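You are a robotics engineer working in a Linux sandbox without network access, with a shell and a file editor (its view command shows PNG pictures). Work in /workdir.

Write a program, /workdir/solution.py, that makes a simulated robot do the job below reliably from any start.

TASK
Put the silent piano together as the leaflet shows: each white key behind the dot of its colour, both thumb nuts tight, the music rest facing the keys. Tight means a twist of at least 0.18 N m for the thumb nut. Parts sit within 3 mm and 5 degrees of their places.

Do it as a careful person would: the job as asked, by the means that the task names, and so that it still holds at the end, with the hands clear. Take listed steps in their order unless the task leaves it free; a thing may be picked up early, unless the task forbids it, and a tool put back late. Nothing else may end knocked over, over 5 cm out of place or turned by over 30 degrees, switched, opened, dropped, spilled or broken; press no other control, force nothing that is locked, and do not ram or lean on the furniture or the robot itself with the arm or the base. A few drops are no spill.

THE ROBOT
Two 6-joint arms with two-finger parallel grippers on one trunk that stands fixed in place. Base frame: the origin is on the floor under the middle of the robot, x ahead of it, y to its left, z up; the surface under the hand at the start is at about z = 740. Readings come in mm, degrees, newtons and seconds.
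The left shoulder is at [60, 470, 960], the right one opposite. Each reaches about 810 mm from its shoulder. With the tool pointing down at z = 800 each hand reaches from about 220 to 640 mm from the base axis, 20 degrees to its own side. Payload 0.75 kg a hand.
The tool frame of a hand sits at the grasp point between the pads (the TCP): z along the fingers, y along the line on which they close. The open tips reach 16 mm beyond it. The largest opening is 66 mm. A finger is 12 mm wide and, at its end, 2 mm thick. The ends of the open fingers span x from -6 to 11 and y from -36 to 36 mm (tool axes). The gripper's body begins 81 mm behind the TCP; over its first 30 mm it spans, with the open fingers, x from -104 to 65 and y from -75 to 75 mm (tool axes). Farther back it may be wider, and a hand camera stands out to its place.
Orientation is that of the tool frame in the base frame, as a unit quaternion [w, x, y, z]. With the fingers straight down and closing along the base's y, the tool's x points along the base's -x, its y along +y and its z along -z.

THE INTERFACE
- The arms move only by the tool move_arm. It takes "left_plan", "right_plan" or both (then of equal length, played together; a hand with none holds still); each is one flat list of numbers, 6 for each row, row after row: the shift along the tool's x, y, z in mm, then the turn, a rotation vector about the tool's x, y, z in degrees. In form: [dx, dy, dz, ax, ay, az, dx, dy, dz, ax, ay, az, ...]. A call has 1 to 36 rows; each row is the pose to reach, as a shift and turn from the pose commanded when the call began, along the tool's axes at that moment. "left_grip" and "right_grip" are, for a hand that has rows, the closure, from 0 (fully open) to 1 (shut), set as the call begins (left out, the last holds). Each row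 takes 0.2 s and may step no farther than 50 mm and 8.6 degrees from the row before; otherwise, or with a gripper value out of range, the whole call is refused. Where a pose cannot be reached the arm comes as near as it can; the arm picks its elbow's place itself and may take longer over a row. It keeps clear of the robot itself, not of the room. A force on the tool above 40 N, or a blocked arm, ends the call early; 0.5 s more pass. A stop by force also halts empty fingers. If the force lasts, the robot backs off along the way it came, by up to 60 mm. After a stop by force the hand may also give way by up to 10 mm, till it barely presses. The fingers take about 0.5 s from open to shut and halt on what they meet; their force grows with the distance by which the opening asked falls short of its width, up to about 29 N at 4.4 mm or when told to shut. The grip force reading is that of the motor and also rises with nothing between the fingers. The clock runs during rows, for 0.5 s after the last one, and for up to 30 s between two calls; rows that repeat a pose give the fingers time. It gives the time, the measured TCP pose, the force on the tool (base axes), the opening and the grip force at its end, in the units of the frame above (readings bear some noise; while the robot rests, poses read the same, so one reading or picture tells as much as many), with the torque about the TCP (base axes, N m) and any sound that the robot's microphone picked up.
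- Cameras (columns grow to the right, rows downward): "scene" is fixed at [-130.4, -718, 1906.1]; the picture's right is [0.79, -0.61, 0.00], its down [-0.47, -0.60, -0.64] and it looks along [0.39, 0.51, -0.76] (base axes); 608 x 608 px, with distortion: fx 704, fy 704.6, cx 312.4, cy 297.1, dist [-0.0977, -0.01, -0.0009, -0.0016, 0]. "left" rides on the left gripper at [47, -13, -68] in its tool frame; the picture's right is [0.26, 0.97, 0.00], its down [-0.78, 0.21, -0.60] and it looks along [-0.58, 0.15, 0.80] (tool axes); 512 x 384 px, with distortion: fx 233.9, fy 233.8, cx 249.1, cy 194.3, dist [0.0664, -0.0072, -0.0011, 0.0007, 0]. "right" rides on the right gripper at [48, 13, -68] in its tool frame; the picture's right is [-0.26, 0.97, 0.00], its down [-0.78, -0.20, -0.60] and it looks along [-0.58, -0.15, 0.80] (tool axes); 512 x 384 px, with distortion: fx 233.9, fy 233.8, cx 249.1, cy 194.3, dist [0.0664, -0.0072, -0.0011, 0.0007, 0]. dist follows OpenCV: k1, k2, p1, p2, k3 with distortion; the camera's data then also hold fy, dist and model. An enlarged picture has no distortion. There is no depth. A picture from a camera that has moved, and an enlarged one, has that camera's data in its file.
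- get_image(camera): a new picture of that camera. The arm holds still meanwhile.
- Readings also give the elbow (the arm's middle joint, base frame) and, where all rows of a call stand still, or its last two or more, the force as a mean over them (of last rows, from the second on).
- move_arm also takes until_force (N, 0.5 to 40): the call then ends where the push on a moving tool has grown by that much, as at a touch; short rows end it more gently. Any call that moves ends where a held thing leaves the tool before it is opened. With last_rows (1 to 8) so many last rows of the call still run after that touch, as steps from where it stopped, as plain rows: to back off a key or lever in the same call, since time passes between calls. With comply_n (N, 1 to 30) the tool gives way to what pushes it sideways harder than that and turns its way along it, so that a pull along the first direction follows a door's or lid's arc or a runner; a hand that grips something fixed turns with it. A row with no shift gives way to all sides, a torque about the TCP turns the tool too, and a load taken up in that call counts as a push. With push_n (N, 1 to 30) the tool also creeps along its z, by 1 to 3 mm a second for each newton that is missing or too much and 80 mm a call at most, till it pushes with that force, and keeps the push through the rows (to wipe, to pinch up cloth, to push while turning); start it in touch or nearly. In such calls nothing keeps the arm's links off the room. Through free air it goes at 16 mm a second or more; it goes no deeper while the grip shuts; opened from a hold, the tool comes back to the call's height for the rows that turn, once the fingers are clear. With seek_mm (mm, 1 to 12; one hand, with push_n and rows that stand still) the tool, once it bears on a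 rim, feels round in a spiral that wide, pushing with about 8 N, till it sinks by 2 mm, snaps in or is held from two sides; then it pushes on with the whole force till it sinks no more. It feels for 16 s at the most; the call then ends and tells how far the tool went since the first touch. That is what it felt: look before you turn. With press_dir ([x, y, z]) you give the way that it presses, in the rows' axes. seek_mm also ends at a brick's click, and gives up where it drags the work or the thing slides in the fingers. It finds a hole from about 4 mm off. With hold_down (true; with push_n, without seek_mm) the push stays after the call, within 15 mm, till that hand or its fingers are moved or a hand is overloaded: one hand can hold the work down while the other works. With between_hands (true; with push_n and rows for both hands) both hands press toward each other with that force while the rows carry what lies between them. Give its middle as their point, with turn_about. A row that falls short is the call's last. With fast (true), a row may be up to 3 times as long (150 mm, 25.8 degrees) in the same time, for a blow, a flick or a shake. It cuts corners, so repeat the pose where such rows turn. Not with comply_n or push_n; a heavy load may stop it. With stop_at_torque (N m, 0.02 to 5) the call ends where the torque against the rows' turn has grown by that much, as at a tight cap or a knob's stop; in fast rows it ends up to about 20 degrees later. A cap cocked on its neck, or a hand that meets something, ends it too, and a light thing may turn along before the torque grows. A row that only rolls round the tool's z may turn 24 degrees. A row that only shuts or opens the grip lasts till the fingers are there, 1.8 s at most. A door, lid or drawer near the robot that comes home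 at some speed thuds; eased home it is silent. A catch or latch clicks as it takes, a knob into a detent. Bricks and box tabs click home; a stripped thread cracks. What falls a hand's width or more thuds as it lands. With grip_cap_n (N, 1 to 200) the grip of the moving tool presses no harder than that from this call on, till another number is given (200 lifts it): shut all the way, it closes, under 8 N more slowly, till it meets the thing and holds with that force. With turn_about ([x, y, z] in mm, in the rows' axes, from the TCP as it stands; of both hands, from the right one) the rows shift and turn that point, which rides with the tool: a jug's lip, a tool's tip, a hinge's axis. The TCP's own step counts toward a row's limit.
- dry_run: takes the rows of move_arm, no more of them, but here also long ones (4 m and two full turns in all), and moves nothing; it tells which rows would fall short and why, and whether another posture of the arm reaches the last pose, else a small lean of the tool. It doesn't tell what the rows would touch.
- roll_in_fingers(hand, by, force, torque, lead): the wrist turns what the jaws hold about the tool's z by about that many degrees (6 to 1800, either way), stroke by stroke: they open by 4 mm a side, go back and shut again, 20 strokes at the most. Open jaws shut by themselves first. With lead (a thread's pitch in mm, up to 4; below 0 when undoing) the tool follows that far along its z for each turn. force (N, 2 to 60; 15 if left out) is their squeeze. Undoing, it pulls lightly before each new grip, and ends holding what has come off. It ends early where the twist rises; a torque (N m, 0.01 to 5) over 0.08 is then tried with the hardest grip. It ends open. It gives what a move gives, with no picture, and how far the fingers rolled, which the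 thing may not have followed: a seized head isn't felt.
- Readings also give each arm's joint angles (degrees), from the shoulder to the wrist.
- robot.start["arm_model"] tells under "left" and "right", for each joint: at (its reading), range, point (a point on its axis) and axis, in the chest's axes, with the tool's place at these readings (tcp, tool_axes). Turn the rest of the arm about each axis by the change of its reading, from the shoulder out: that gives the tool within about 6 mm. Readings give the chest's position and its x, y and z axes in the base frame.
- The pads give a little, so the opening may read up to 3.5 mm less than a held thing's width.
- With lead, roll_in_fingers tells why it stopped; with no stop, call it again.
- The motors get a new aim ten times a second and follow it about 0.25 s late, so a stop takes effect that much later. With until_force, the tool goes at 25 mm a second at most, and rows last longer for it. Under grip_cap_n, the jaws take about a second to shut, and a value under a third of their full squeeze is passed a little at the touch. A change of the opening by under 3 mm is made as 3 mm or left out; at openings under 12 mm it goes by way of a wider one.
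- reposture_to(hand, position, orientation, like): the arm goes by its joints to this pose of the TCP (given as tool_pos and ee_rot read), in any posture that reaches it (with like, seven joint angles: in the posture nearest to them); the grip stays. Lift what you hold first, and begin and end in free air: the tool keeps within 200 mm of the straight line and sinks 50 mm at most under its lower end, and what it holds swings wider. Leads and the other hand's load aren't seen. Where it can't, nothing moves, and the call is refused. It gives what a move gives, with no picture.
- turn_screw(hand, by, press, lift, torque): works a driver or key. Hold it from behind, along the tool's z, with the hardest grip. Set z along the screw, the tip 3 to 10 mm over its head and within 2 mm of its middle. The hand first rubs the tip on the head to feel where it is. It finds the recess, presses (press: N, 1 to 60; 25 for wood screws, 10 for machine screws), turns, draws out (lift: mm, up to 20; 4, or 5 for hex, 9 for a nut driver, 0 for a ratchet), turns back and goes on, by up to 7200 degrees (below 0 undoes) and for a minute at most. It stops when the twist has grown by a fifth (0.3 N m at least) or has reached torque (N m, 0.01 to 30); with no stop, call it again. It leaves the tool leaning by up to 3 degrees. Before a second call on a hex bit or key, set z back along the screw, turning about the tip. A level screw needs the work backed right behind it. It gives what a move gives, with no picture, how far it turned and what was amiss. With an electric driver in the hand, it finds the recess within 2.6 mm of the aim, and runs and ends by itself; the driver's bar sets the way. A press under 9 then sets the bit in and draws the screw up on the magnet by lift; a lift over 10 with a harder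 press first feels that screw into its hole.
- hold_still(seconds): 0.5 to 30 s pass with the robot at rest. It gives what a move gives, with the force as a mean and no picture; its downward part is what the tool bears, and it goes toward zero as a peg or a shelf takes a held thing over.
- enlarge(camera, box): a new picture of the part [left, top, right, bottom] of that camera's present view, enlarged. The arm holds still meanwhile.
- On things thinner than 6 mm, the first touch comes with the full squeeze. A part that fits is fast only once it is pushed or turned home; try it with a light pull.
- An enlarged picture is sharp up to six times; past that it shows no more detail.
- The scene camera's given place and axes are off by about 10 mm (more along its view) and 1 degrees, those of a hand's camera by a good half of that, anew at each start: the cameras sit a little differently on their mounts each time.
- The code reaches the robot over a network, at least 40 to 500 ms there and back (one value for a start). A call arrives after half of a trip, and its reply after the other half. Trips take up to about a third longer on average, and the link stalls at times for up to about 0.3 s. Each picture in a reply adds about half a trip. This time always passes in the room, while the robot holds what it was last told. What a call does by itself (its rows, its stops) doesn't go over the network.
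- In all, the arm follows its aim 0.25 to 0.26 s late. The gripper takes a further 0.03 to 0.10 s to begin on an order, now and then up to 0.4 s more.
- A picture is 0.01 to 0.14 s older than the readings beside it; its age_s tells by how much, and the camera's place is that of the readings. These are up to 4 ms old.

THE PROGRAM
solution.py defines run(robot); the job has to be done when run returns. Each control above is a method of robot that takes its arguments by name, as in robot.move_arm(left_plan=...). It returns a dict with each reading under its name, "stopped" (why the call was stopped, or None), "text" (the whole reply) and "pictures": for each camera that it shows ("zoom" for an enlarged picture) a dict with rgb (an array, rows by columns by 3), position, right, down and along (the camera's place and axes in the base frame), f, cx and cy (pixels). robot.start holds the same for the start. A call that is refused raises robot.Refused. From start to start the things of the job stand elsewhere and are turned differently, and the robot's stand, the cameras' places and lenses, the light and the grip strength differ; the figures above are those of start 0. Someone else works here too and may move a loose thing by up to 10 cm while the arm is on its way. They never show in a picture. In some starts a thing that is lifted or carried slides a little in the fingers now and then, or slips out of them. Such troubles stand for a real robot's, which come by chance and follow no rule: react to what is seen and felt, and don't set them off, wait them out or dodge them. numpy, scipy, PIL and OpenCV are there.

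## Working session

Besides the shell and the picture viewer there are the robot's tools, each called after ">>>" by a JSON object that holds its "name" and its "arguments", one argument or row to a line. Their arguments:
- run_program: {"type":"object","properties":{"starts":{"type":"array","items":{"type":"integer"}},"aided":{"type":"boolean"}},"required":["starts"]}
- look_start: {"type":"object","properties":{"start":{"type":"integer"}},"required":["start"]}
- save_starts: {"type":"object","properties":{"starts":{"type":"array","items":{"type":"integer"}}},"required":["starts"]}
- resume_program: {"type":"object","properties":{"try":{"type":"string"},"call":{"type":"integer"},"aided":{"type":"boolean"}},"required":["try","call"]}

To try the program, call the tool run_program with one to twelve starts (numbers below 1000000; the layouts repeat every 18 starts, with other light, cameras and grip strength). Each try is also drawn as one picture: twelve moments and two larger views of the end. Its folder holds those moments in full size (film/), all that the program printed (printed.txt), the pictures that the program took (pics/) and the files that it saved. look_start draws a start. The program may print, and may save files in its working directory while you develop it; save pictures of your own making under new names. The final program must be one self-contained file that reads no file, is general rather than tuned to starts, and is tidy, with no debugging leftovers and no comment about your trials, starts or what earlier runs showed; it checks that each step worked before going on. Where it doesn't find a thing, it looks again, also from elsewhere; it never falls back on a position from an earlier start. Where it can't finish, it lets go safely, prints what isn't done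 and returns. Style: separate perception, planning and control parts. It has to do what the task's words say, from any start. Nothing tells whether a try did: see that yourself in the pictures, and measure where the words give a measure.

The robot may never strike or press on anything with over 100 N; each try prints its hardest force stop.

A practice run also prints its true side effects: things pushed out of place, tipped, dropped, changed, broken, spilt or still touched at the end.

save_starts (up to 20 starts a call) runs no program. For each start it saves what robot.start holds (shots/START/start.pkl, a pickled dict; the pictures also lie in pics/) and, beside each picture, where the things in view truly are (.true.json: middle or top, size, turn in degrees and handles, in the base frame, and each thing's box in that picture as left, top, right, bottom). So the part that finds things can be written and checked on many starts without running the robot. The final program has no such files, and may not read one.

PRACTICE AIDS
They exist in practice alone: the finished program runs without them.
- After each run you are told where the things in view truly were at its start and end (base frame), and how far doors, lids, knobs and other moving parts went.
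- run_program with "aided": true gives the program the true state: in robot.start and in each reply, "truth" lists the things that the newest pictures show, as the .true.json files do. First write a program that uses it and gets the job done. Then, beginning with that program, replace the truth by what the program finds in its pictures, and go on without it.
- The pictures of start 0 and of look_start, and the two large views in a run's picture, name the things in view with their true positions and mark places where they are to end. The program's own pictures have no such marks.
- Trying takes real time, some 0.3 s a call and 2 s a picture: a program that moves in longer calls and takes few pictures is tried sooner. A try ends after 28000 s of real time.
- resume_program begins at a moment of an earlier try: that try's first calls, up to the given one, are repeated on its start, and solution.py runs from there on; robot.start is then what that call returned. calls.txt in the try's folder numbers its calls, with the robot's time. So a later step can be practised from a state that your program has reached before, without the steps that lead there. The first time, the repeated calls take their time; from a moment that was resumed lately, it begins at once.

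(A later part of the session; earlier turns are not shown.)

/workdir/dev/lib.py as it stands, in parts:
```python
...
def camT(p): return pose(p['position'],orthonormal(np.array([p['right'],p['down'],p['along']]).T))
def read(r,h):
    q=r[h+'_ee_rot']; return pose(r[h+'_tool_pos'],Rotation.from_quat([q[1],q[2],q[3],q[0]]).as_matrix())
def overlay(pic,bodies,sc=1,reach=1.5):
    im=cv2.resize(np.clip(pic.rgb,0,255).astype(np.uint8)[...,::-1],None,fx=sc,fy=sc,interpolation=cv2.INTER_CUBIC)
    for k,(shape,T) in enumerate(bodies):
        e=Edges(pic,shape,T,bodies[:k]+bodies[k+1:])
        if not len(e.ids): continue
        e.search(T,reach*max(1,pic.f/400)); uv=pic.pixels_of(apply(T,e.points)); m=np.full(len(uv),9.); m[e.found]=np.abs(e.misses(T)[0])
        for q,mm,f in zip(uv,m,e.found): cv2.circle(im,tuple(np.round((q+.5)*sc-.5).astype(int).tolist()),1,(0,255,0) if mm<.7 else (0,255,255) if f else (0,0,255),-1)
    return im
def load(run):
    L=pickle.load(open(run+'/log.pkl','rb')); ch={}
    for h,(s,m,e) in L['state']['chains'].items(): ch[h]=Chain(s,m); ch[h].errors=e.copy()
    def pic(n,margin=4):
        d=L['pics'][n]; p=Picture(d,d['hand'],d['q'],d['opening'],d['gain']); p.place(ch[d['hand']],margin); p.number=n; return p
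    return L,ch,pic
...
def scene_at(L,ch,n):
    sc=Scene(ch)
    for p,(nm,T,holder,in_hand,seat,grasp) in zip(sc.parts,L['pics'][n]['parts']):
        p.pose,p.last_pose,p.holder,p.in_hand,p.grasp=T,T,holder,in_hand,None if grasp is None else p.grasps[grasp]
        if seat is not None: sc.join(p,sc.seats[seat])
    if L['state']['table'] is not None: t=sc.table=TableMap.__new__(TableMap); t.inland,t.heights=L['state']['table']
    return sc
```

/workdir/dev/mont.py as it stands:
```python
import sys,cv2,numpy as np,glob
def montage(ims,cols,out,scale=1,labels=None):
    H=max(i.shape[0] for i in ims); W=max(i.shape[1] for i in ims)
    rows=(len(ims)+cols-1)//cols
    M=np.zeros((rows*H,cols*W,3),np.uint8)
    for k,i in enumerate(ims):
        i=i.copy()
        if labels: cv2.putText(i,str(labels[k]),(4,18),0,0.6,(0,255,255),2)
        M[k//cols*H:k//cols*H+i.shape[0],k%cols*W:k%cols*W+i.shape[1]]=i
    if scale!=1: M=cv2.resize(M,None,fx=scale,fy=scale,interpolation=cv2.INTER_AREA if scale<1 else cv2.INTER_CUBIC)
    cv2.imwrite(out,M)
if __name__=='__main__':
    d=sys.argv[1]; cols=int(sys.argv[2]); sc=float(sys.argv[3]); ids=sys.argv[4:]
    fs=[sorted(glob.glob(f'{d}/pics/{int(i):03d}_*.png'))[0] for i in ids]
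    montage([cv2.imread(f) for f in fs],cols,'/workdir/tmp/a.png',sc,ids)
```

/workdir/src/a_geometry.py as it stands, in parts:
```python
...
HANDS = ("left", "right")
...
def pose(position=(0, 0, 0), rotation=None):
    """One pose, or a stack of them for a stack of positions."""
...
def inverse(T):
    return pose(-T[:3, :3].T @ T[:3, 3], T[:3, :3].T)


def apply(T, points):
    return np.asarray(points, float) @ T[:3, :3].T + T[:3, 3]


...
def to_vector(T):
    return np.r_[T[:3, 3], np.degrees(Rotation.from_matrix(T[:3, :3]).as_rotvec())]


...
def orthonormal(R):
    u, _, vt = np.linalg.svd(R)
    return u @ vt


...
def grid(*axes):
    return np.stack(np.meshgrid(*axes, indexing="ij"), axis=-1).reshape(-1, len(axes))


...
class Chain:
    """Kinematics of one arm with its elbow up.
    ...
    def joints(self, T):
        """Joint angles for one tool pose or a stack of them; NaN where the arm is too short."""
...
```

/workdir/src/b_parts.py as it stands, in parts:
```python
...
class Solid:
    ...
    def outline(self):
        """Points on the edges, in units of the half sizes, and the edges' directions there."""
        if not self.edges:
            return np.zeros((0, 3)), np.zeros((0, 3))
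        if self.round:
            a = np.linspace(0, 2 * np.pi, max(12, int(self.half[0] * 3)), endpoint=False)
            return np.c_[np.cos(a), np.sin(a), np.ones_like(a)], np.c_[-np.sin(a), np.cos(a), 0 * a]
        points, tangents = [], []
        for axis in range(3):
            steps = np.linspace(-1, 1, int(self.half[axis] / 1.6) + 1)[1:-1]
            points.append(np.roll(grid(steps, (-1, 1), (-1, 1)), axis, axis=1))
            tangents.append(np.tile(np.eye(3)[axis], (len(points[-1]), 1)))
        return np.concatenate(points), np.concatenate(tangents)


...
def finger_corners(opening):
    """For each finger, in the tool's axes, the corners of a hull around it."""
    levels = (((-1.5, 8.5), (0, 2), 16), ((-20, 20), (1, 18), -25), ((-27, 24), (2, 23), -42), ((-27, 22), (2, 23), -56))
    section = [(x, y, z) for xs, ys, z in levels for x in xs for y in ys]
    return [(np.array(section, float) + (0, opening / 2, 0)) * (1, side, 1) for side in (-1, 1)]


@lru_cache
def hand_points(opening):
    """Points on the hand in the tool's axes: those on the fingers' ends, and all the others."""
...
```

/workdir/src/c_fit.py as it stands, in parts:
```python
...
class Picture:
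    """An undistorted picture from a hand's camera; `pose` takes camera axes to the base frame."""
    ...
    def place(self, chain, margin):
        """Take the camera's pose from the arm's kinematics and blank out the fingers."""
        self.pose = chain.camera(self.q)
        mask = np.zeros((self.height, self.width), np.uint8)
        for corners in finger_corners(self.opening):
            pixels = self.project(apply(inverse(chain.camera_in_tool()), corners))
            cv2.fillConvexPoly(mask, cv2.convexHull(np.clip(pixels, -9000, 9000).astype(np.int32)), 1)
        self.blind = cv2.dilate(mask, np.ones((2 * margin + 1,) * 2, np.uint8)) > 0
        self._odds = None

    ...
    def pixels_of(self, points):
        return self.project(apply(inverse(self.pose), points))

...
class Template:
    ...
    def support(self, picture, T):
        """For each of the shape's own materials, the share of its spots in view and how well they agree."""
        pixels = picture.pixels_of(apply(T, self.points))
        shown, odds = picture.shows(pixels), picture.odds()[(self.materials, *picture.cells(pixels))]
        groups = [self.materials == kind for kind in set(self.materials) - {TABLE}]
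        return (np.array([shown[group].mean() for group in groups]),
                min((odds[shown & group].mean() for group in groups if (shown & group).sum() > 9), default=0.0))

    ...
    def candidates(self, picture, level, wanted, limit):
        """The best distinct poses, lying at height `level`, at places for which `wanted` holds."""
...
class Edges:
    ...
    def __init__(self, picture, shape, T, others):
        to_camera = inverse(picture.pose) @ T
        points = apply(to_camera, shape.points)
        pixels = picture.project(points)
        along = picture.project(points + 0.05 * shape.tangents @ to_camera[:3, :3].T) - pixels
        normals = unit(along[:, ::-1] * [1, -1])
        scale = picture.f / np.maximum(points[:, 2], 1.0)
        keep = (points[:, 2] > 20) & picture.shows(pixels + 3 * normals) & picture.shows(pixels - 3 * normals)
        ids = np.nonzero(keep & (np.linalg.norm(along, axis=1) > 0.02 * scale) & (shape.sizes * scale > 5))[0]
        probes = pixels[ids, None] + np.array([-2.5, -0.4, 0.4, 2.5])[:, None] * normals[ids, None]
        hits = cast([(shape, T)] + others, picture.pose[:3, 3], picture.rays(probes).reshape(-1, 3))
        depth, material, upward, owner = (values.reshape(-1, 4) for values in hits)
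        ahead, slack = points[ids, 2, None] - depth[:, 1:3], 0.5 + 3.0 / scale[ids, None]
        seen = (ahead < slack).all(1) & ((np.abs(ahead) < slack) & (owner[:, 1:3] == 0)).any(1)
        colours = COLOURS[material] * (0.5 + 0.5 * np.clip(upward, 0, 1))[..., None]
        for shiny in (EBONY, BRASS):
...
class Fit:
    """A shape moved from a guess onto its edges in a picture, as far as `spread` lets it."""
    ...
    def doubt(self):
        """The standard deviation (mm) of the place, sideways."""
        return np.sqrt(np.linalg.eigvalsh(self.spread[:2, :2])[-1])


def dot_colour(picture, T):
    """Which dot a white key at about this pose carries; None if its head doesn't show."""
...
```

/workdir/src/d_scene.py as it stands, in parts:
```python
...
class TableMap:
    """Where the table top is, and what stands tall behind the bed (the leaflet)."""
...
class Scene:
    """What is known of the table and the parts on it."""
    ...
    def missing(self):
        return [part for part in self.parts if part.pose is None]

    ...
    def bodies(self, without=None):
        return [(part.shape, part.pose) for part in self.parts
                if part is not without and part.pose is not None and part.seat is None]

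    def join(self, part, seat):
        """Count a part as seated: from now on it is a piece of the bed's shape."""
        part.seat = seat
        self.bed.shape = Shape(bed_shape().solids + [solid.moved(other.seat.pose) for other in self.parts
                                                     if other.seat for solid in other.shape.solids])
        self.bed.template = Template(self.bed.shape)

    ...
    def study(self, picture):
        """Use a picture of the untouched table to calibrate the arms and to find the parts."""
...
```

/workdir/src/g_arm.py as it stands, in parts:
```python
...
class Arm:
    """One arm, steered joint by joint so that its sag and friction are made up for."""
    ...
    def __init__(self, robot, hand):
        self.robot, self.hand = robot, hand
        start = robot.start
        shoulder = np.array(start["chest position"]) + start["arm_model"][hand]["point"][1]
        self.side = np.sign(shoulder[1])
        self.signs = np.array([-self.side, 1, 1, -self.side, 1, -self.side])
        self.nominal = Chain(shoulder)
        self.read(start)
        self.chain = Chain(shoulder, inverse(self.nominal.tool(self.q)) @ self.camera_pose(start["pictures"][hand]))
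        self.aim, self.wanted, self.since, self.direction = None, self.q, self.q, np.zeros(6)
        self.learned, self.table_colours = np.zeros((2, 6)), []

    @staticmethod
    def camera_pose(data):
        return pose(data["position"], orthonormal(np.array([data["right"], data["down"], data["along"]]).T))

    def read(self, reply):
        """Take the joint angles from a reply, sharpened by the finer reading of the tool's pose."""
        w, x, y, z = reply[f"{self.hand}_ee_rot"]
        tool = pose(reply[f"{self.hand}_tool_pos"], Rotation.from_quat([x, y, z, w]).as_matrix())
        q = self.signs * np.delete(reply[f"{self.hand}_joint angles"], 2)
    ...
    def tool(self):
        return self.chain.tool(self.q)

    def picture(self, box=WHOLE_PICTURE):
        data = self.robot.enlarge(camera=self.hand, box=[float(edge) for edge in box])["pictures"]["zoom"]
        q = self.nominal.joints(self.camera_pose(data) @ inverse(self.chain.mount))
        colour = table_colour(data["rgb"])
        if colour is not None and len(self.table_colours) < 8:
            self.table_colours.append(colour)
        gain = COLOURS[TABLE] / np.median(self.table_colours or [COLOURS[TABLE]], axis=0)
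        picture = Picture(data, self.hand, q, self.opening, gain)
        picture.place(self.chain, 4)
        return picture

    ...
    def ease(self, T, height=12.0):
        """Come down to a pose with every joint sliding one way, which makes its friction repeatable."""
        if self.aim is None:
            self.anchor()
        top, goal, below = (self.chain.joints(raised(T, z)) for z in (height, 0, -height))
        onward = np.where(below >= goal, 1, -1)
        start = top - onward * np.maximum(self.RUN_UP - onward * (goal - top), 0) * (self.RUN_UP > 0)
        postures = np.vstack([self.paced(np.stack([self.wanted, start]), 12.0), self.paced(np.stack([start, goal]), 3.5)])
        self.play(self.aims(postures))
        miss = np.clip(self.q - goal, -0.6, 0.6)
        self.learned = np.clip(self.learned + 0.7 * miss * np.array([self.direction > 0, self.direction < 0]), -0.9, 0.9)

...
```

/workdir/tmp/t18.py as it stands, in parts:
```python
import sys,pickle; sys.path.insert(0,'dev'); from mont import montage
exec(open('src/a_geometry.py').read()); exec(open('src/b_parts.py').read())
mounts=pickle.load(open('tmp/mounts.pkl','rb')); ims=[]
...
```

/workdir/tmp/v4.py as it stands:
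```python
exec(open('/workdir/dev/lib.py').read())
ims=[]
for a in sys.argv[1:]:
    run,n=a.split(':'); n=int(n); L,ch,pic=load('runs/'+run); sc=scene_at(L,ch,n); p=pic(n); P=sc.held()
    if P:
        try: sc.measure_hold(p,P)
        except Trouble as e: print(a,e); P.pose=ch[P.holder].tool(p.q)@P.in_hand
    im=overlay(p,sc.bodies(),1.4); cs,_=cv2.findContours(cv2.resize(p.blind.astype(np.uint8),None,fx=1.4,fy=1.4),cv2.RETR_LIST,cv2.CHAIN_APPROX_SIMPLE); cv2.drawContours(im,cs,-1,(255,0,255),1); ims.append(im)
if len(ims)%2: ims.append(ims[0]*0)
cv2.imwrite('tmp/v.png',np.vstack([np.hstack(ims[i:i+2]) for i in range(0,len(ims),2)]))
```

View /workdir/tmp/v.png

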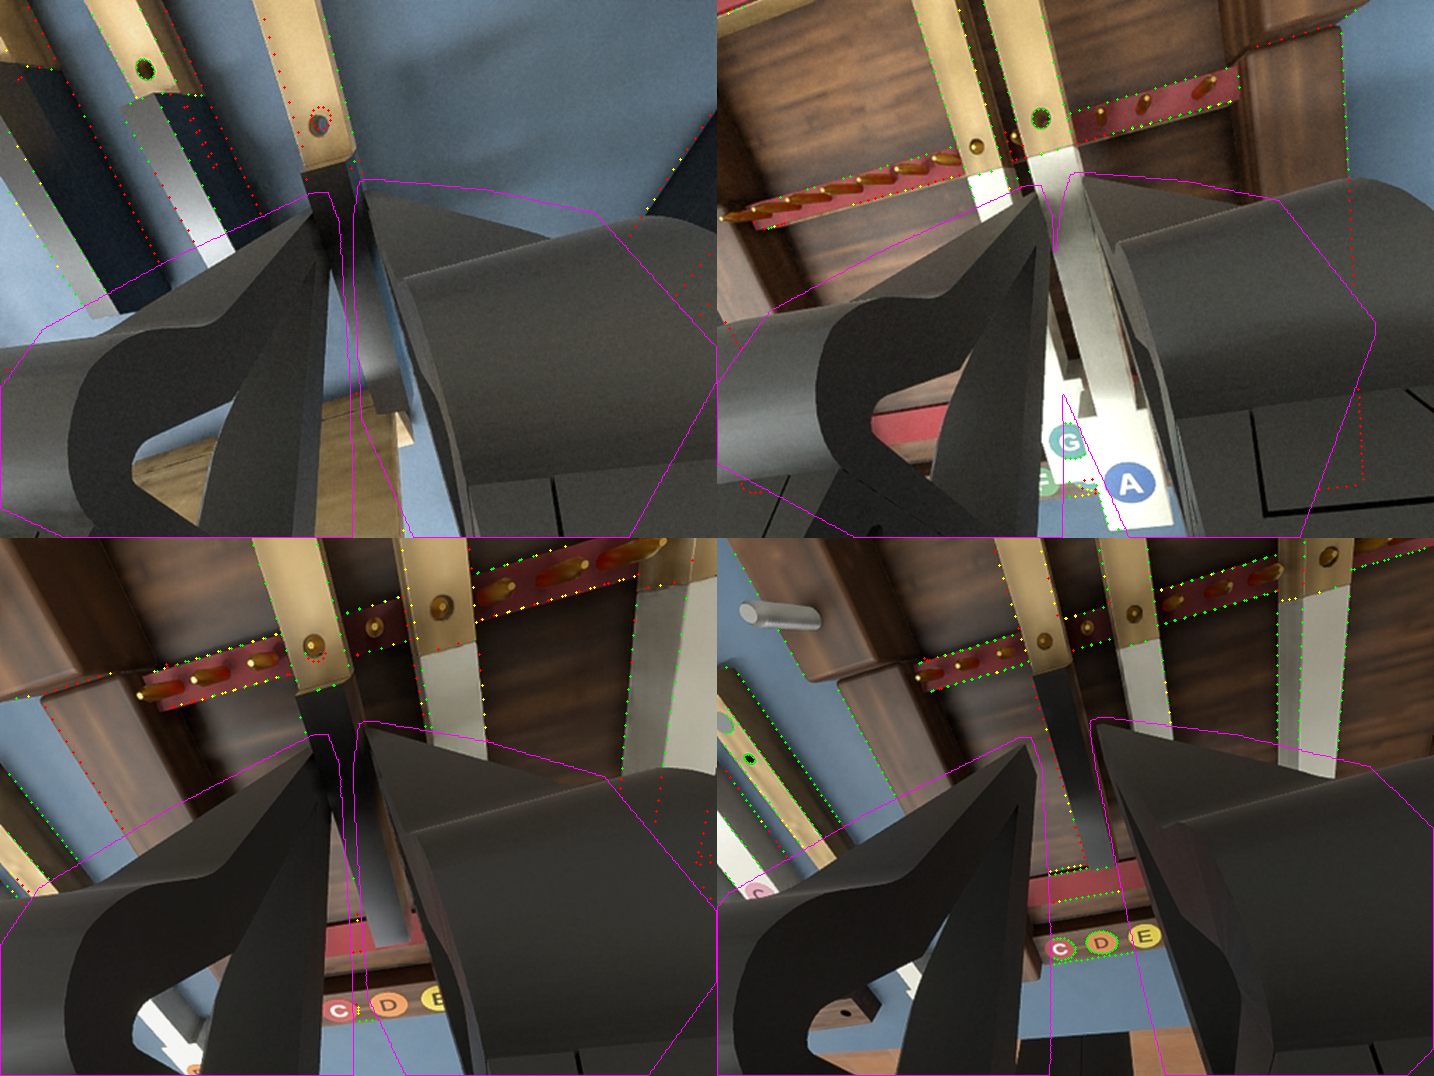

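```bash
cd /workdir; python3 - <<'E'
s=open('src/b_parts.py').read()
s=s.replace("max(12, int(self.half[0] * 3)), endpoint=False)","max(20, int(self.half[0] * 4)), endpoint=False)").replace("int(self.half[axis] / 1.6) + 1)[1:-1]","int(self.half[axis] / 0.7) + 1)[1:-1]")
s=s.replace('''@lru_cache
def hand_points''','''def carriage_corners(opening):
    """The corners of the slides that carry the fingers."""
    return [grid((-45, -5), side * (opening / 2 + np.array([12, 70])), (-58, -44)) for side in (-1, 1)]


@lru_cache
def hand_points''')
open('src/b_parts.py','w').write(s)
s=open('src/c_fit.py').read()
s=s.replace("for corners in finger_corners(self.opening):","for corners in finger_corners(self.opening) + carriage_corners(self.opening):")
s=s.replace("""        keep = (points[:, 2] > 20) & picture.shows""","""        keep = np.arange(len(points)) % np.ceil(1.8 / scale) == 0
        keep &= (points[:, 2] > 20) & picture.shows""")
open('src/c_fit.py','w').write(s)
s=open('src/g_arm.py').read()
s=s.replace("""        q = self.nominal.joints(self.camera_pose(data) @ inverse(self.chain.mount))
""","").replace("Picture(data, self.hand, q,","Picture(data, self.hand, self.q,")
s=s.replace("""        self.chain = Chain(shoulder, inverse(self.nominal.tool(self.q)) @ self.camera_pose(start["pictures"][hand]))
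""","""        lens = start["pictures"][hand]
        camera = pose(lens["position"], orthonormal(np.array([lens["right"], lens["down"], lens["along"]]).T))
        self.chain = Chain(shoulder, inverse(self.nominal.tool(self.q)) @ camera)
""")
i,j=s.index("    @staticmethod"),s.index("    def read("); s=s[:i]+s[j:]
s=s.replace("self.learned + 0.7 * miss","self.learned + 0.3 * miss")
open('src/g_arm.py','w').write(s)
E
cat > tmp/recal.py <<'E'
exec(open('/workdir/dev/lib.py').read())
run=sys.argv[1]; L=pickle.load(open(run+'/log.pkl','rb'))
class R: start=L['start']
arms={h:Arm(R,h) for h in HANDS}; sc=Scene({h:a.chain for h,a in arms.items()}); key,S=L['surveyed']
for d in L['pics']:
    a=arms[d['hand']]; a.read(L['calls'][d['call']-2][2]); d['q']=a.q.copy()
n0=next(n for n,d in enumerate(L['pics']) if d['opening']<60); pics=[]; t0=time.process_time()
for d in L['pics'][2:n0]:
    p=Picture(d,d['hand'],d['q'],d['opening'],d['gain']); p.place(sc.chains[d['hand']],4); sc.study(p); pics.append(p)
    if not sc.missing() and len(pics)<n0-2: print('all found at',len(pics),end=' ')
print(run,len(pics),'missing',[p.name for p in sc.missing()],'cpu %.0f'%(time.process_time()-t0),[sc.calibration.doubt(h).round(2) for h in HANDS])
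t=TableMap(pics,sc); S['table']=(t.inland,t.heights); S['chains']={h:(c.shoulder,c.mount,c.errors) for h,c in sc.chains.items()}
for h in HANDS: print(sc.chains[h].errors-L['state']['chains'][h][2])
S['parts']=[(p.name,p.pose,None,None,None,None) for p in sc.parts]; pickle.dump(S,open(key,'wb'))
L['state']['chains']=S['chains']; pickle.dump(L,open(run+'/log.pkl','wb'))
E
(python3 tmp/recal.py runs/010_start0; python3 tmp/recal.py runs/010_start3) > tmp/o1.txt & (python3 tmp/recal.py runs/010_start7; python3 tmp/recal.py runs/010_start9) > tmp/o2.txt; wait; cat tmp/o1.txt tmp/o2.txt;  python3 tmp/v4.py 010_start7:35 010_start0:38 010_start9:41 010_start3:26
```

```text
runs/010_start0 23 missing ['teal key', 'music rest'] cpu 34 [np.float64(0.5), np.float64(0.44)]
[ 0.06  0.11  0.01 -0.02 -0.07  0.03  0.43 -0.35  0.58  0.05  0.04  0.03  0.07 -0.62  0.63 -0.04 -0.19  0.  ]
[ 0.01  0.1  -0.07  0.02 -0.04 -0.1  -1.32  0.64  0.17  0.03  0.07  0.06 -0.07  0.62  0.17 -0.04 -0.07  0.  ]
runs/010_start3 23 missing [] cpu 33 [np.float64(0.47), np.float64(0.44)]
[-0.06  0.08 -0.   -0.02  0.01 -0.02 -0.26 -1.72  0.24 -0.19 -0.05 -0.04 -0.04  0.68 -1.39 -0.18 -0.29 -0.  ]
[ 0.02 -0.26  0.13  0.03 -0.03  0.09  0.88 -0.    0.32 -0.05 -0.   -0.01  0.04 -0.68 -0.3  -0.05  0.11  0.  ]
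runs/010_start7 14 missing ['black key', 'black key', 'black key'] cpu 14 [np.float64(1.0), np.float64(0.66)]
[-0.1  -0.06  0.02  0.06 -0.03 -0.06  0.2  -0.19  0.68  0.01 -0.1  -0.08 -0.11  1.39  0.72 -0.06  0.14 -0.  ]
[-0.01  0.02 -0.1   0.06 -0.05 -0.12  0.81 -0.99 -0.33 -0.01  0.01 -0.01  0.11 -1.4   1.62 -0.11  0.08 -0.  ]
runs/010_start9 21 missing ['red key', 'teal key', 'black key'] cpu 34 [np.float64(0.56), np.float64(0.57)]
[ 0.04  0.05  0.04 -0.   -0.01  0.08 -0.13 -0.08 -0.18  0.06  0.07  0.06  0.15  0.69 -0.46 -0.2  -0.01  0.  ]
[ 0.11 -0.    0.05 -0.04 -0.14  0.07  0.1   0.5   0.93  0.06  0.19  0.14 -0.14 -0.69  1.57 -0.09  0.09  0.  ]
```

View /workdir/tmp/v.png

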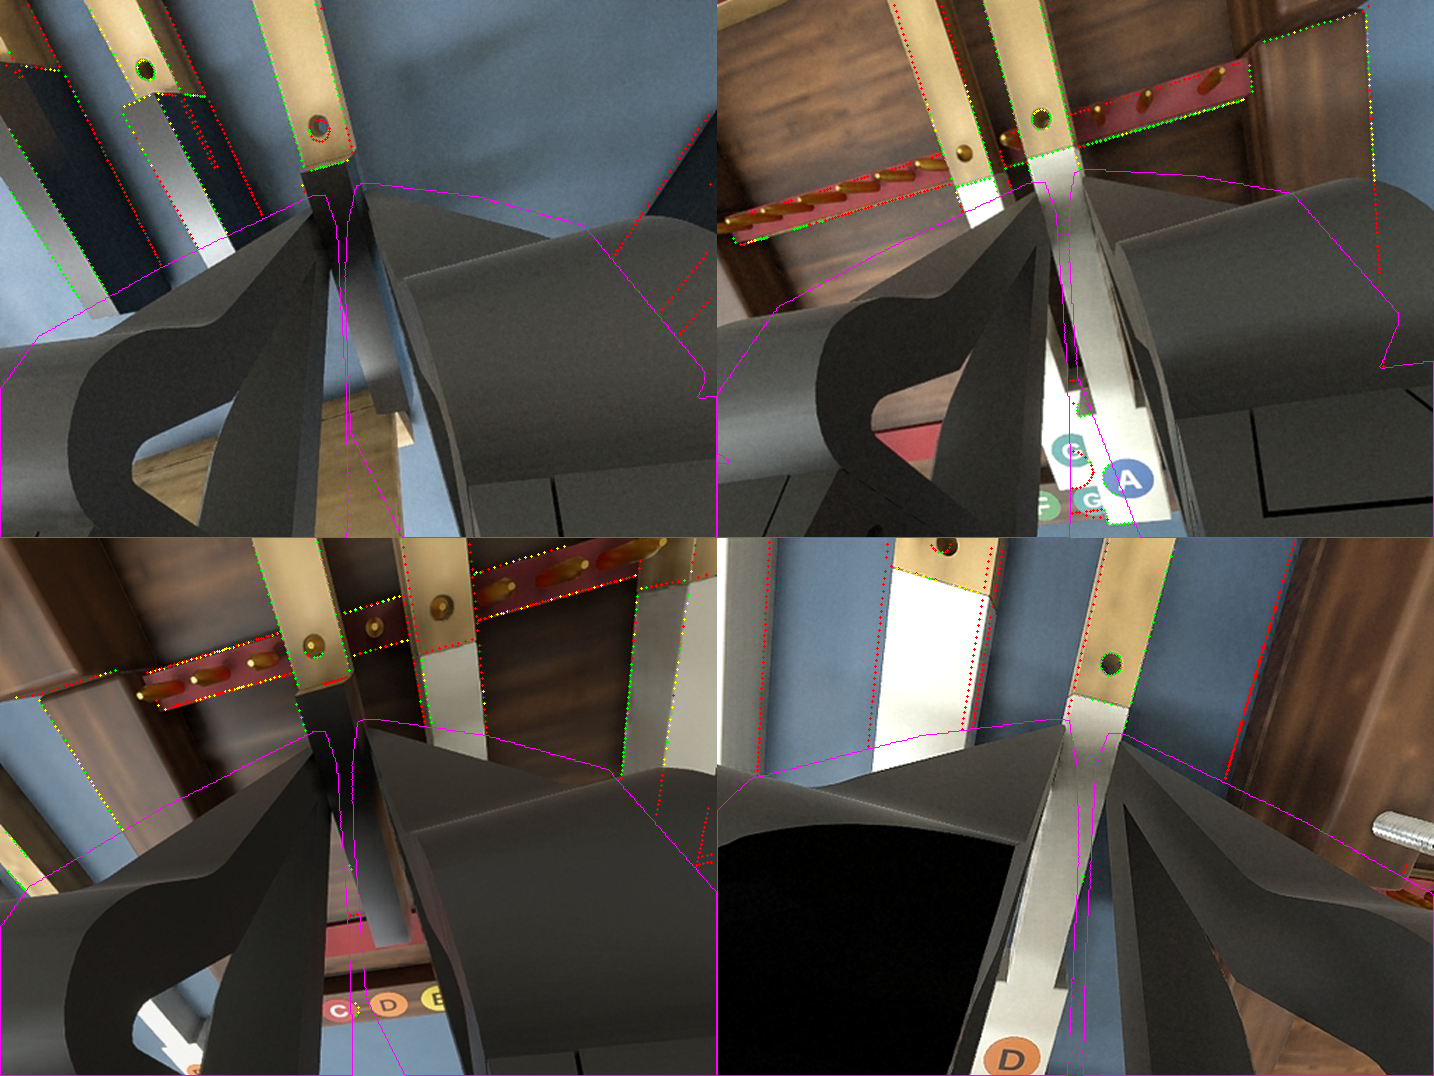

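```bash
cd /workdir; cat > tmp/v5.py <<'E'
exec(open('/workdir/dev/lib.py').read())
ims=[]
for a in sys.argv[1:]:
    run,n=a.split(':'); L,ch,pic=load('runs/'+run); p=pic(int(n)); im=np.clip(p.rgb*1.3,0,255).astype(np.uint8)[...,::-1].copy()
    cs,_=cv2.findContours(p.blind.astype(np.uint8),cv2.RETR_LIST,cv2.CHAIN_APPROX_SIMPLE); cv2.drawContours(im,cs,-1,(255,0,255),1); ims.append(im)
montage(ims,2,'tmp/v.png')
E
python3 tmp/v5.py 010_start7:5 010_start7:12 010_start7:16 010_start7:28
```

```text
(no output)
```

View /workdir/tmp/v.png

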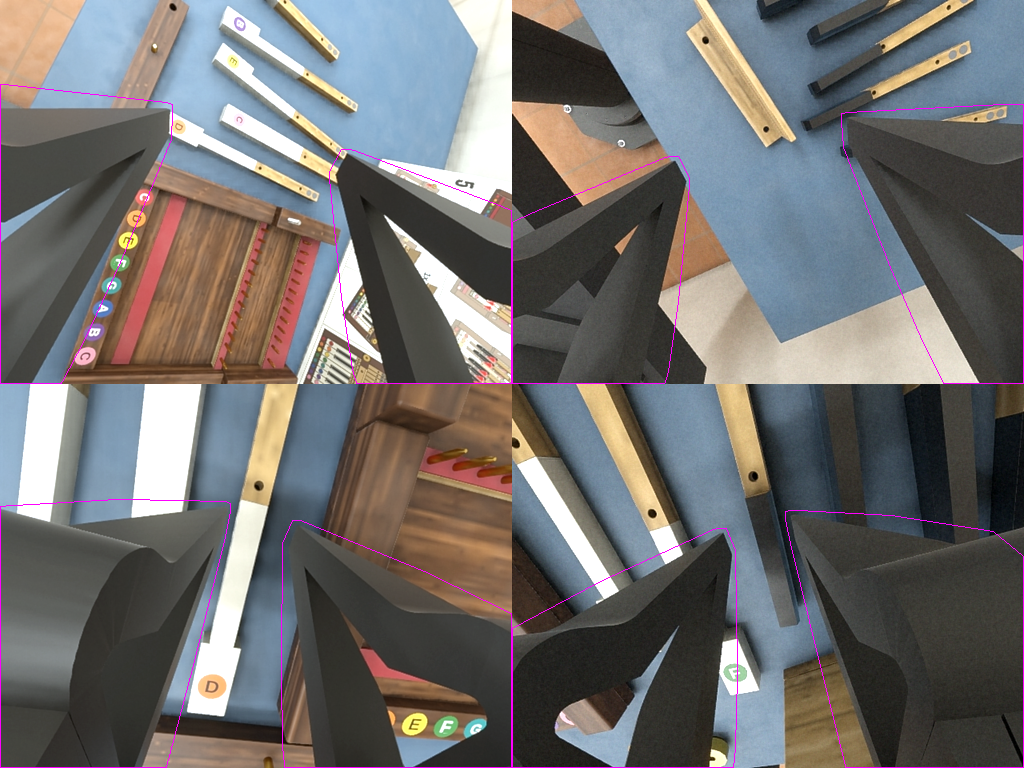

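```bash
cd /workdir; sed -i 's|keep = np.arange(len(points)) % np.ceil(1.8 / scale) == 0|keep = (np.arange(len(points)) % 2 == 0) \| (scale > 1.8)|' src/c_fit.py; sed -i 's/((-20, 20), (1, 18), -25), ((-27, 24), (2, 23), -42), ((-27, 22), (2, 23), -56))/((-20, 20), (3.5, 18), -25), ((-27, 24), (5, 23), -42), ((-27, 22), (5, 23), -56))/' src/b_parts.py
(python3 tmp/recal.py runs/010_start0; python3 tmp/recal.py runs/010_start3) | grep runs > tmp/o1.txt & (python3 tmp/recal.py runs/010_start7; python3 tmp/recal.py runs/010_start9) | grep runs > tmp/o2.txt; wait; cat tmp/o1.txt tmp/o2.txt; grep look runs/010_start9/notes.txt | tail -14; grep look runs/010_start3/notes.txt | tail -12
```

```text
runs/010_start0 23 missing ['music rest'] cpu 45 [np.float64(0.49), np.float64(0.41)]
runs/010_start3 23 missing ['red key'] cpu 33 [np.float64(0.48), np.float64(0.43)]
runs/010_start7 14 missing ['black key'] cpu 18 [np.float64(1.13), np.float64(0.64)]
runs/010_start9 21 missing ['red key', 'teal key', 'black key', 'music rest'] cpu 40 [np.float64(0.59), np.float64(0.57)]
[26 68] look left pic 9 doubt 0.69 missing 6
[28 72] look left pic 10 doubt 0.65 missing 6
[30 76] look left pic 11 doubt 0.63 missing ['red k', 'teal ', 'purpl', 'black', 'black']
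[32 81] look left pic 12 doubt 0.61 missing ['red k', 'teal ', 'purpl', 'black', 'black']
[36 97] look left pic 13 doubt 0.57 missing ['red k', 'teal ', 'purpl', 'black', 'black']
[40 114] look right pic 14 doubt 3.98 missing ['red k', 'teal ', 'purpl', 'black', 'black']
[43 126] look right pic 15 doubt 2.42 missing ['red k', 'teal ', 'purpl', 'black', 'black']
[45 132] look right pic 16 doubt 1.27 missing ['red k', 'teal ', 'purpl', 'black', 'black']
[47 138] look right pic 17 doubt 0.70 missing ['red k', 'teal ', 'purpl', 'black', 'black']
[49 144] look right pic 18 doubt 0.52 missing ['red k', 'teal ', 'purpl', 'black', 'black']
[53 159] look left pic 19 doubt 0.54 missing ['red k', 'teal ', 'black', 'black']
[55 165] look left pic 20 doubt 0.50 missing ['black', 'black']
[58 175] look right pic 21 doubt 0.51 missing ['black']
[60 180] look right pic 22 doubt 0.51 missing []
[39 117] look right pic 13 doubt 0.55 missing 8
[42 128] look left pic 14 doubt 0.55 missing 6
[44 131] look left pic 15 doubt 0.50 missing ['pink ', 'black', 'black', 'black', 'music']
[46 138] look left pic 16 doubt 0.42 missing ['black', 'black', 'black', 'music']
[49 145] look right pic 17 doubt 0.50 missing ['black', 'music']
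[51 149] look right pic 18 doubt 0.46 missing ['black', 'music']
[53 152] look right pic 19 doubt 0.44 missing ['music']
[55 156] look right pic 20 doubt 0.43 missing ['music']
[57 159] look right pic 21 doubt 0.43 missing ['music']
[59 162] look right pic 22 doubt 0.43 missing ['music']
[61 166] look right pic 23 doubt 0.43 missing ['music']
[63 170] look right pic 24 doubt 0.42 missing []
```

```bash
cd /workdir; cat > tmp/v6.py <<'E'
exec(open('/workdir/dev/lib.py').read())
for run in sys.argv[1:]:
    L,ch,pic=load('runs/'+run); n0=next(n for n,d in enumerate(L['pics']) if d['opening']<60); sc=scene_at(L,ch,n0); tab=Counter()
    for n in range(2,n0):
        p=pic(n); cands={}
        for P in sc.parts[1:]:
            shown,ag=P.template.support(p,P.pose); dist=np.linalg.norm(P.pose[:3,3]-p.pose[:3,3])
            if shown.mean()<.45 or shown.min()<.3 or dist>620: continue
            m=sc.parts[2] if P.kind=='white' else P
            if P.kind not in cands: cands[P.kind]=m.template.candidates(p,740.,lambda pl:np.linalg.norm(pl-p.pose[:3,3],axis=1)<620,10)
            g=[T for T in cands[P.kind] if np.linalg.norm(T[:2,3]-P.pose[:2,3])<25 and (P.kind in('nut','rail') or T[:2,0]@P.pose[:2,0]>.97)]
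            f=Fit(p,P.shape,P.pose,sc.AT_REST,sc.bodies(P)); shown,ag=P.template.support(p,f.pose)
            why=[w for w,bad in (('cand',not g),('dot',P.kind=='white' and dot_colour(p,f.pose)!=P.note),('pin',not f.pinned),('share',f.share<=.58),('agree',ag<=.3)) if bad]
            tab[P.kind,' '.join(why)]+=1
            if why and P.kind in('rest','rail','nut'): print(run,n,P.name,why,'d%.0f n%d s%.2f a%.2f'%(dist,f.count,f.share,ag),shown)
    print(run,sorted(tab.items()))
E
python3 tmp/v6.py 010_start0 010_start3 > tmp/o1.txt & python3 tmp/v6.py 010_start7 010_start9 > tmp/o2.txt; wait; cat tmp/o1.txt tmp/o2.txt
```

```text
010_start0 2 music rest ['share'] d512 n30 s0.23 a0.93 [0.78]
010_start0 8 thumb nut ['share'] d330 n16 s0.53 a0.99 [1.]
010_start0 8 music rest ['cand', 'pin'] d457 n30 s1.00 a0.93 [0.56]
010_start0 9 thumb nut ['pin', 'share'] d429 n5 s0.38 a0.76 [0.7]
010_start0 12 thumb nut ['agree'] d305 n26 s1.00 a-0.23 [1.]
010_start0 13 thumb nut ['agree'] d345 n26 s1.00 a0.24 [1.]
010_start0 20 music rest ['share'] d365 n50 s0.23 a0.95 [0.95]
010_start0 21 music rest ['pin', 'share'] d305 n51 s0.19 a0.93 [1.]
010_start0 22 music rest ['share'] d303 n58 s0.20 a0.89 [1.]
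010_start0 23 music rest ['share'] d301 n144 s0.42 a0.70 [1.]
010_start0 24 music rest ['pin', 'share'] d246 n77 s0.19 a0.86 [1.]
010_start0 [(('black', ''), 21), (('black', 'pin'), 4), (('black', 'pin share'), 2), (('black', 'share'), 7), (('nut', ''), 9), (('nut', 'agree'), 2), (('nut', 'pin share'), 1), (('nut', 'share'), 1), (('rail', ''), 1), (('rest', 'cand pin'), 1), (('rest', 'pin share'), 2), (('rest', 'share'), 4), (('white', ''), 24), (('white', 'cand dot pin share'), 1), (('white', 'dot'), 7), (('white', 'dot pin'), 7), (('white', 'dot pin share'), 3), (('white', 'dot share'), 2), (('white', 'share'), 4)]
010_start3 10 thumb nut ['agree'] d394 n22 s1.00 a-0.00 [1.]
010_start3 10 music rest ['pin', 'share'] d458 n30 s0.40 a0.49 [0.74]
010_start3 11 thumb nut ['agree'] d329 n32 s1.00 a-0.12 [1.]
010_start3 11 music rest ['pin'] d336 n69 s0.70 a0.93 [0.69]
010_start3 12 thumb nut ['agree'] d372 n21 s1.00 a0.13 [1.]
010_start3 18 music rest ['pin'] d291 n77 s0.77 a0.98 [0.84]
010_start3 20 thumb nut ['agree'] d270 n32 s1.00 a0.26 [1.]
010_start3 20 music rest ['pin', 'share'] d253 n52 s0.50 a0.98 [0.93]
010_start3 21 music rest ['pin'] d327 n70 s0.70 a0.92 [1.]
010_start3 22 music rest ['pin', 'share'] d313 n59 s0.57 a0.90 [1.]
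010_start3 23 music rest ['pin'] d313 n76 s0.74 a0.91 [1.]
010_start3 [(('black', ''), 20), (('black', 'cand'), 1), (('black', 'cand pin'), 1), (('black', 'pin'), 10), (('black', 'pin agree'), 1), (('black', 'pin share'), 3), (('black', 'share'), 1), (('nut', ''), 13), (('nut', 'agree'), 4), (('rail', ''), 2), (('rest', ''), 1), (('rest', 'pin'), 4), (('rest', 'pin share'), 3), (('white', ''), 15), (('white', 'dot'), 9), (('white', 'dot pin'), 14), (('white', 'dot pin share'), 1), (('white', 'dot share'), 1), (('white', 'pin'), 1), (('white', 'share'), 5)]
010_start7 2 thumb nut ['pin'] d365 n11 s0.79 a0.98 [1.]
010_start7 2 music rest ['pin', 'share'] d479 n21 s0.26 a0.70 [1.]
010_start7 7 key rail ['cand'] d440 n37 s1.00 a0.96 [0.5]
010_start7 9 key rail ['pin'] d449 n19 s1.00 a0.97 [0.59]
010_start7 9 music rest ['pin'] d418 n29 s0.83 a0.93 [0.62]
010_start7 13 thumb nut ['share'] d335 n15 s0.48 a1.00 [1.]
010_start7 13 thumb nut ['share'] d363 n13 s0.54 a0.96 [0.87]
010_start7 [(('black', ''), 11), (('black', 'cand pin'), 2), (('black', 'pin'), 3), (('black', 'pin share'), 1), (('black', 'share'), 1), (('nut', ''), 8), (('nut', 'pin'), 1), (('nut', 'share'), 2), (('rail', ''), 5), (('rail', 'cand'), 1), (('rail', 'pin'), 1), (('rest', ''), 2), (('rest', 'pin'), 1), (('rest', 'pin share'), 1), (('white', ''), 21), (('white', 'dot'), 6), (('white', 'dot pin'), 4), (('white', 'dot share'), 2), (('white', 'share'), 6)]
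010_start9 2 key rail ['pin'] d389 n16 s0.84 a0.98 [0.95]
010_start9 5 key rail ['pin'] d400 n25 s0.86 a0.94 [0.67]
010_start9 6 music rest ['pin'] d600 n65 s0.81 a0.55 [1.]
010_start9 8 key rail ['pin'] d358 n26 s0.90 a0.98 [0.53]
010_start9 10 key rail ['pin'] d357 n27 s0.93 a0.94 [0.82]
010_start9 12 key rail ['pin'] d455 n27 s0.93 a0.94 [0.7]
010_start9 14 music rest ['share'] d449 n49 s0.51 a0.82 [0.67]
010_start9 15 key rail ['pin'] d592 n25 s1.00 a0.95 [0.96]
010_start9 18 music rest ['pin', 'share'] d488 n32 s0.40 a0.88 [0.68]
010_start9 22 music rest ['pin', 'share'] d273 n0 s0.00 a0.95 [0.76]
010_start9 [(('black', ''), 10), (('black', 'cand pin'), 1), (('black', 'pin'), 2), (('black', 'share'), 2), (('nut', ''), 16), (('rail', ''), 2), (('rail', 'pin'), 6), (('rest', ''), 1), (('rest', 'pin'), 1), (('rest', 'pin share'), 2), (('rest', 'share'), 1), (('white', ''), 26), (('white', 'cand'), 3), (('white', 'cand dot share'), 1), (('white', 'dot'), 6), (('white', 'dot pin'), 11), (('white', 'dot pin share'), 2), (('white', 'pin share'), 1), (('white', 'share'), 11)]
```

```bash
cd /workdir; cat > tmp/v7.py <<'E'
exec(open('/workdir/dev/lib.py').read())
ims=[]; k=int(sys.argv[1]); W=int(sys.argv[2])
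for a in sys.argv[3:]:
    run,n=a.split(':'); L,ch,pic=load('runs/'+run); n0=next(n for n,d in enumerate(L['pics']) if d['opening']<60); sc=scene_at(L,ch,n0); p=pic(int(n)); P=sc.parts[k]
    f=Fit(p,P.shape,P.pose,sc.AT_REST,sc.bodies(P)); S=480/W; im=overlay(p,[(P.shape,f.pose)],S); u=(p.pixels_of(apply(f.pose,P.shape.middle))*S).astype(int)
    im=cv2.copyMakeBorder(im,240,240,240,240,0); ims.append(im[u[1]:u[1]+480,u[0]:u[0]+480]); print(a,f.share,to_vector(inverse(P.pose)@f.pose))
montage(ims,3,'tmp/v.png')
E
python3 tmp/v7.py 17 170 010_start0:21 010_start0:23 010_start0:24 010_start3:20 010_start3:22 010_start9:22
```

```text
010_start0:21 0.18669724770642201 [-0.49 -0.96 -0.01 -0.01 -0.   -0.94]
010_start0:23 0.4186046511627907 [ 0.27 -2.22  0.15  0.05 -0.01 -0.23]
010_start0:24 0.18669724770642201 [-0.32 -0.49  0.05 -0.03 -0.02 -0.72]
010_start3:20 0.5048543689320388 [ 0.01  0.42 -0.01 -0.   -0.01 -0.54]
010_start3:22 0.5728155339805825 [ 0.19  0.93 -0.04 -0.   -0.01 -0.74]
010_start9:22 0.0 [0. 0. 0. 0. 0. 0.]
```

View /workdir/tmp/v.png

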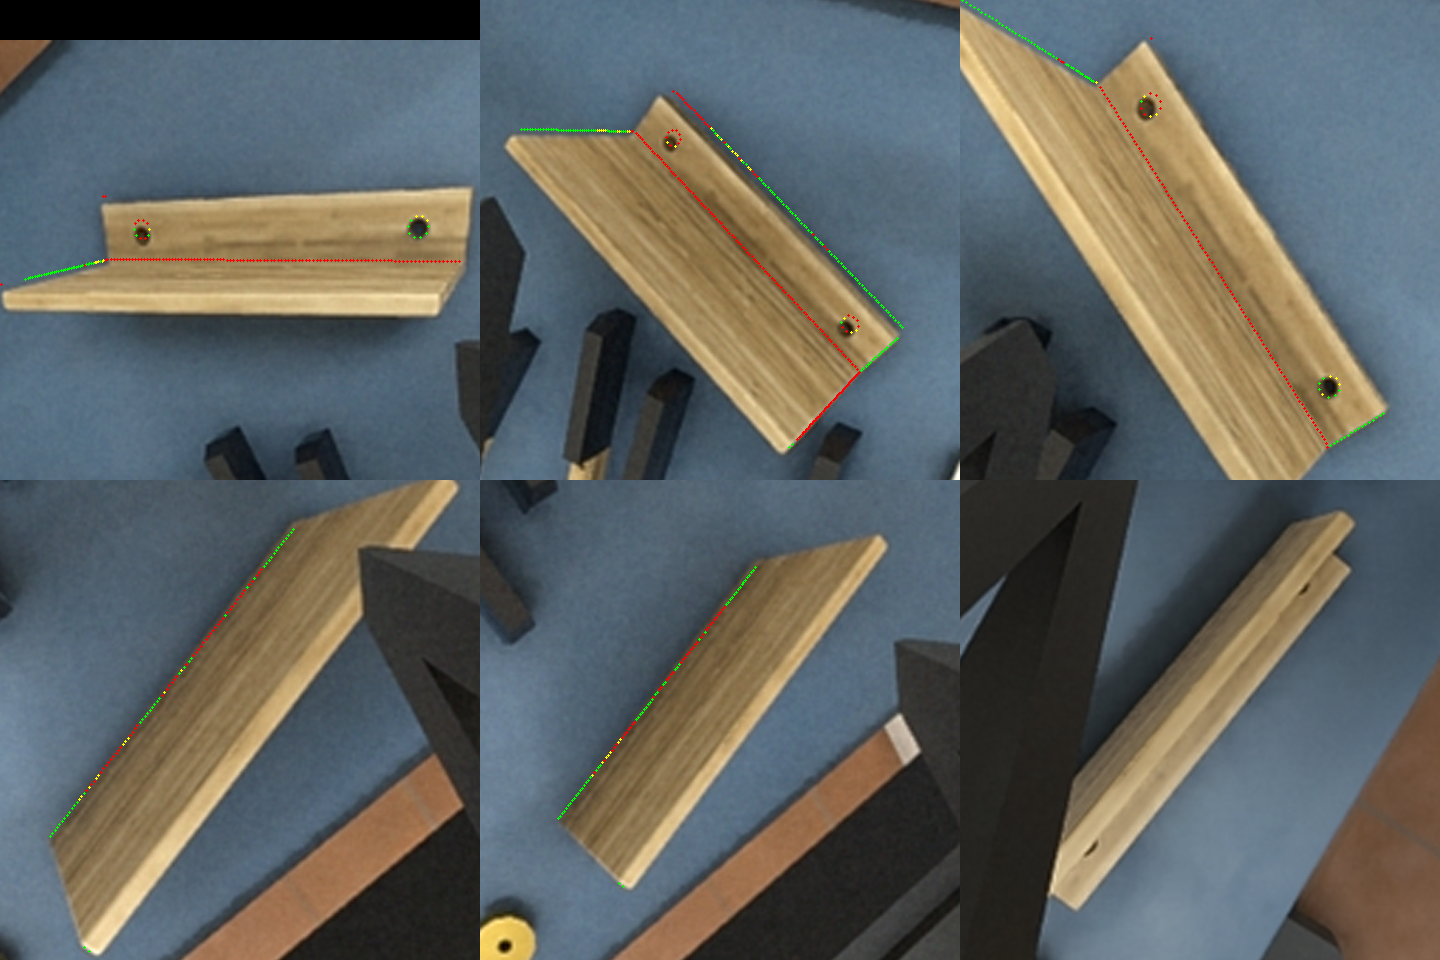

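```bash
cd /workdir; sed -i 's/np.roll(grid(steps, (-1, 1), (-1, 1)), axis, axis=1)/np.roll(grid((-1, 1), (-1, 1), steps), axis + 1, axis=1)/' src/b_parts.py
(python3 tmp/recal.py runs/010_start0; python3 tmp/recal.py runs/010_start3;python3 tmp/v6.py 010_start0 010_start3) | grep 010 > tmp/o1.txt & (python3 tmp/recal.py runs/010_start7; python3 tmp/recal.py runs/010_start9; python3 tmp/v6.py 010_start7 010_start9) | grep 010 > tmp/o2.txt; wait; cat tmp/o1.txt tmp/o2.txt | sed 's/all found at [0-9]* \(all found at [0-9]* \)*/&/' | cut -c1-420; python3 tmp/v7.py 17 170 010_start0:21 010_start0:23 010_start0:24 010_start3:20 010_start3:22 010_start9:22
```

```text
runs/010_start0 23 missing ['music rest'] cpu 42 [np.float64(0.45), np.float64(0.39)]
runs/010_start3 23 missing [] cpu 36 [np.float64(0.41), np.float64(0.41)]
010_start0 2 music rest ['share'] d512 n44 s0.35 a0.93 [0.78]
010_start0 8 thumb nut ['share'] d331 n16 s0.53 a0.99 [1.]
010_start0 8 music rest ['cand', 'pin'] d457 n55 s0.62 a0.92 [0.6]
010_start0 9 thumb nut ['pin', 'share'] d430 n5 s0.33 a0.76 [0.77]
010_start0 12 thumb nut ['agree'] d305 n26 s1.00 a-0.23 [1.]
010_start0 13 thumb nut ['agree'] d345 n27 s1.00 a0.24 [1.]
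010_start0 20 thumb nut ['pin', 'agree'] d345 n10 s1.00 a0.16 [0.48]
010_start0 20 music rest ['share'] d365 n79 s0.51 a0.95 [0.95]
010_start0 21 music rest ['share'] d305 n78 s0.51 a0.97 [1.]
010_start0 22 music rest ['share'] d304 n87 s0.56 a0.91 [1.]
010_start0 23 music rest ['share'] d301 n99 s0.41 a0.69 [1.]
010_start0 24 music rest ['share'] d246 n93 s0.56 a0.90 [1.]
010_start0 [(('black', ''), 28), (('black', 'pin'), 2), (('black', 'share'), 4), (('nut', ''), 9), (('nut', 'agree'), 2), (('nut', 'pin agree'), 1), (('nut', 'pin share'), 1), (('nut', 'share'), 1), (('rail', ''), 1), (('rest', 'cand pin'), 1), (('rest', 'share'), 6), (('white', ''), 30), (('white', 'dot'), 17)]
010_start3 10 thumb nut ['agree'] d394 n23 s1.00 a0.00 [1.]
010_start3 10 music rest ['share'] d458 n56 s0.41 a0.73 [0.74]
010_start3 11 thumb nut ['agree'] d328 n32 s1.00 a-0.13 [1.]
010_start3 11 music rest ['pin'] d336 n62 s0.81 a0.92 [0.69]
010_start3 12 thumb nut ['agree'] d372 n21 s1.00 a0.11 [1.]
010_start3 18 music rest ['pin'] d290 n80 s0.70 a0.99 [0.82]
010_start3 20 thumb nut ['agree'] d269 n32 s1.00 a0.26 [1.]
010_start3 20 music rest ['pin'] d253 n84 s0.65 a0.98 [0.93]
010_start3 21 music rest ['pin'] d326 n75 s0.63 a0.98 [1.]
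010_start3 22 music rest ['pin'] d313 n88 s0.63 a0.91 [1.]
010_start3 23 music rest ['pin'] d312 n71 s0.61 a0.98 [1.]
010_start3 [(('black', ''), 27), (('black', 'cand'), 2), (('black', 'pin'), 2), (('black', 'pin agree'), 1), (('black', 'pin share'), 1), (('black', 'share'), 4), (('nut', ''), 13), (('nut', 'agree'), 4), (('rail', ''), 2), (('rest', ''), 1), (('rest', 'pin'), 6), (('rest', 'share'), 1), (('white', ''), 21), (('white', 'dot'), 24), (('white', 'dot pin'), 2)]
runs/010_start7 14 missing [] cpu 16 [np.float64(0.89), np.float64(0.52)]
runs/010_start9 21 missing [] cpu 35 [np.float64(0.49), np.float64(0.5)]
010_start7 2 thumb nut ['pin'] d365 n11 s0.79 a0.96 [1.]
010_start7 6 thumb nut ['share'] d297 n14 s0.56 a0.85 [1.]
010_start7 7 key rail ['cand'] d439 n66 s0.99 a0.96 [0.5]
010_start7 13 thumb nut ['share'] d334 n14 s0.45 a1.00 [1.]
010_start7 13 thumb nut ['share'] d363 n13 s0.57 a0.96 [0.82]
010_start7 [(('black', ''), 12), (('black', 'cand'), 2), (('black', 'pin'), 3), (('black', 'share'), 1), (('nut', ''), 7), (('nut', 'pin'), 1), (('nut', 'share'), 3), (('rail', ''), 6), (('rail', 'cand'), 1), (('rest', ''), 4), (('white', ''), 28), (('white', 'dot'), 11)]
010_start9 6 thumb nut ['pin'] d523 n10 s0.62 a0.45 [0.99]
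010_start9 21 music rest ['pin'] d349 n36 s0.84 a0.93 [0.52]
010_start9 22 music rest ['pin'] d273 n54 s1.00 a0.95 [0.76]
010_start9 [(('black', ''), 13), (('black', 'cand'), 1), (('black', 'pin'), 1), (('nut', ''), 15), (('nut', 'pin'), 1), (('rail', ''), 8), (('rest', ''), 3), (('rest', 'pin'), 2), (('white', ''), 40), (('white', 'cand'), 3), (('white', 'cand dot'), 1), (('white', 'dot'), 18)]
010_start0:21 0.5131578947368421 [-0.66  0.41 -0.03 -0.   -0.01  0.07]
010_start0:23 0.4074074074074074 [-0.39  0.25  0.16 -0.06 -0.03 -0.09]
010_start0:24 0.5636363636363636 [-0.71  0.32 -0.01  0.   -0.03  0.07]
010_start3:20 0.6511627906976745 [-0.05 -0.43 -0.17 -0.    0.03  0.11]
010_start3:22 0.6285714285714286 [ 0.95  0.09 -0.14 -0.04  0.07  0.13]
010_start9:22 1.0 [-0.97  0.75 -0.05  0.03 -0.    0.23]
```

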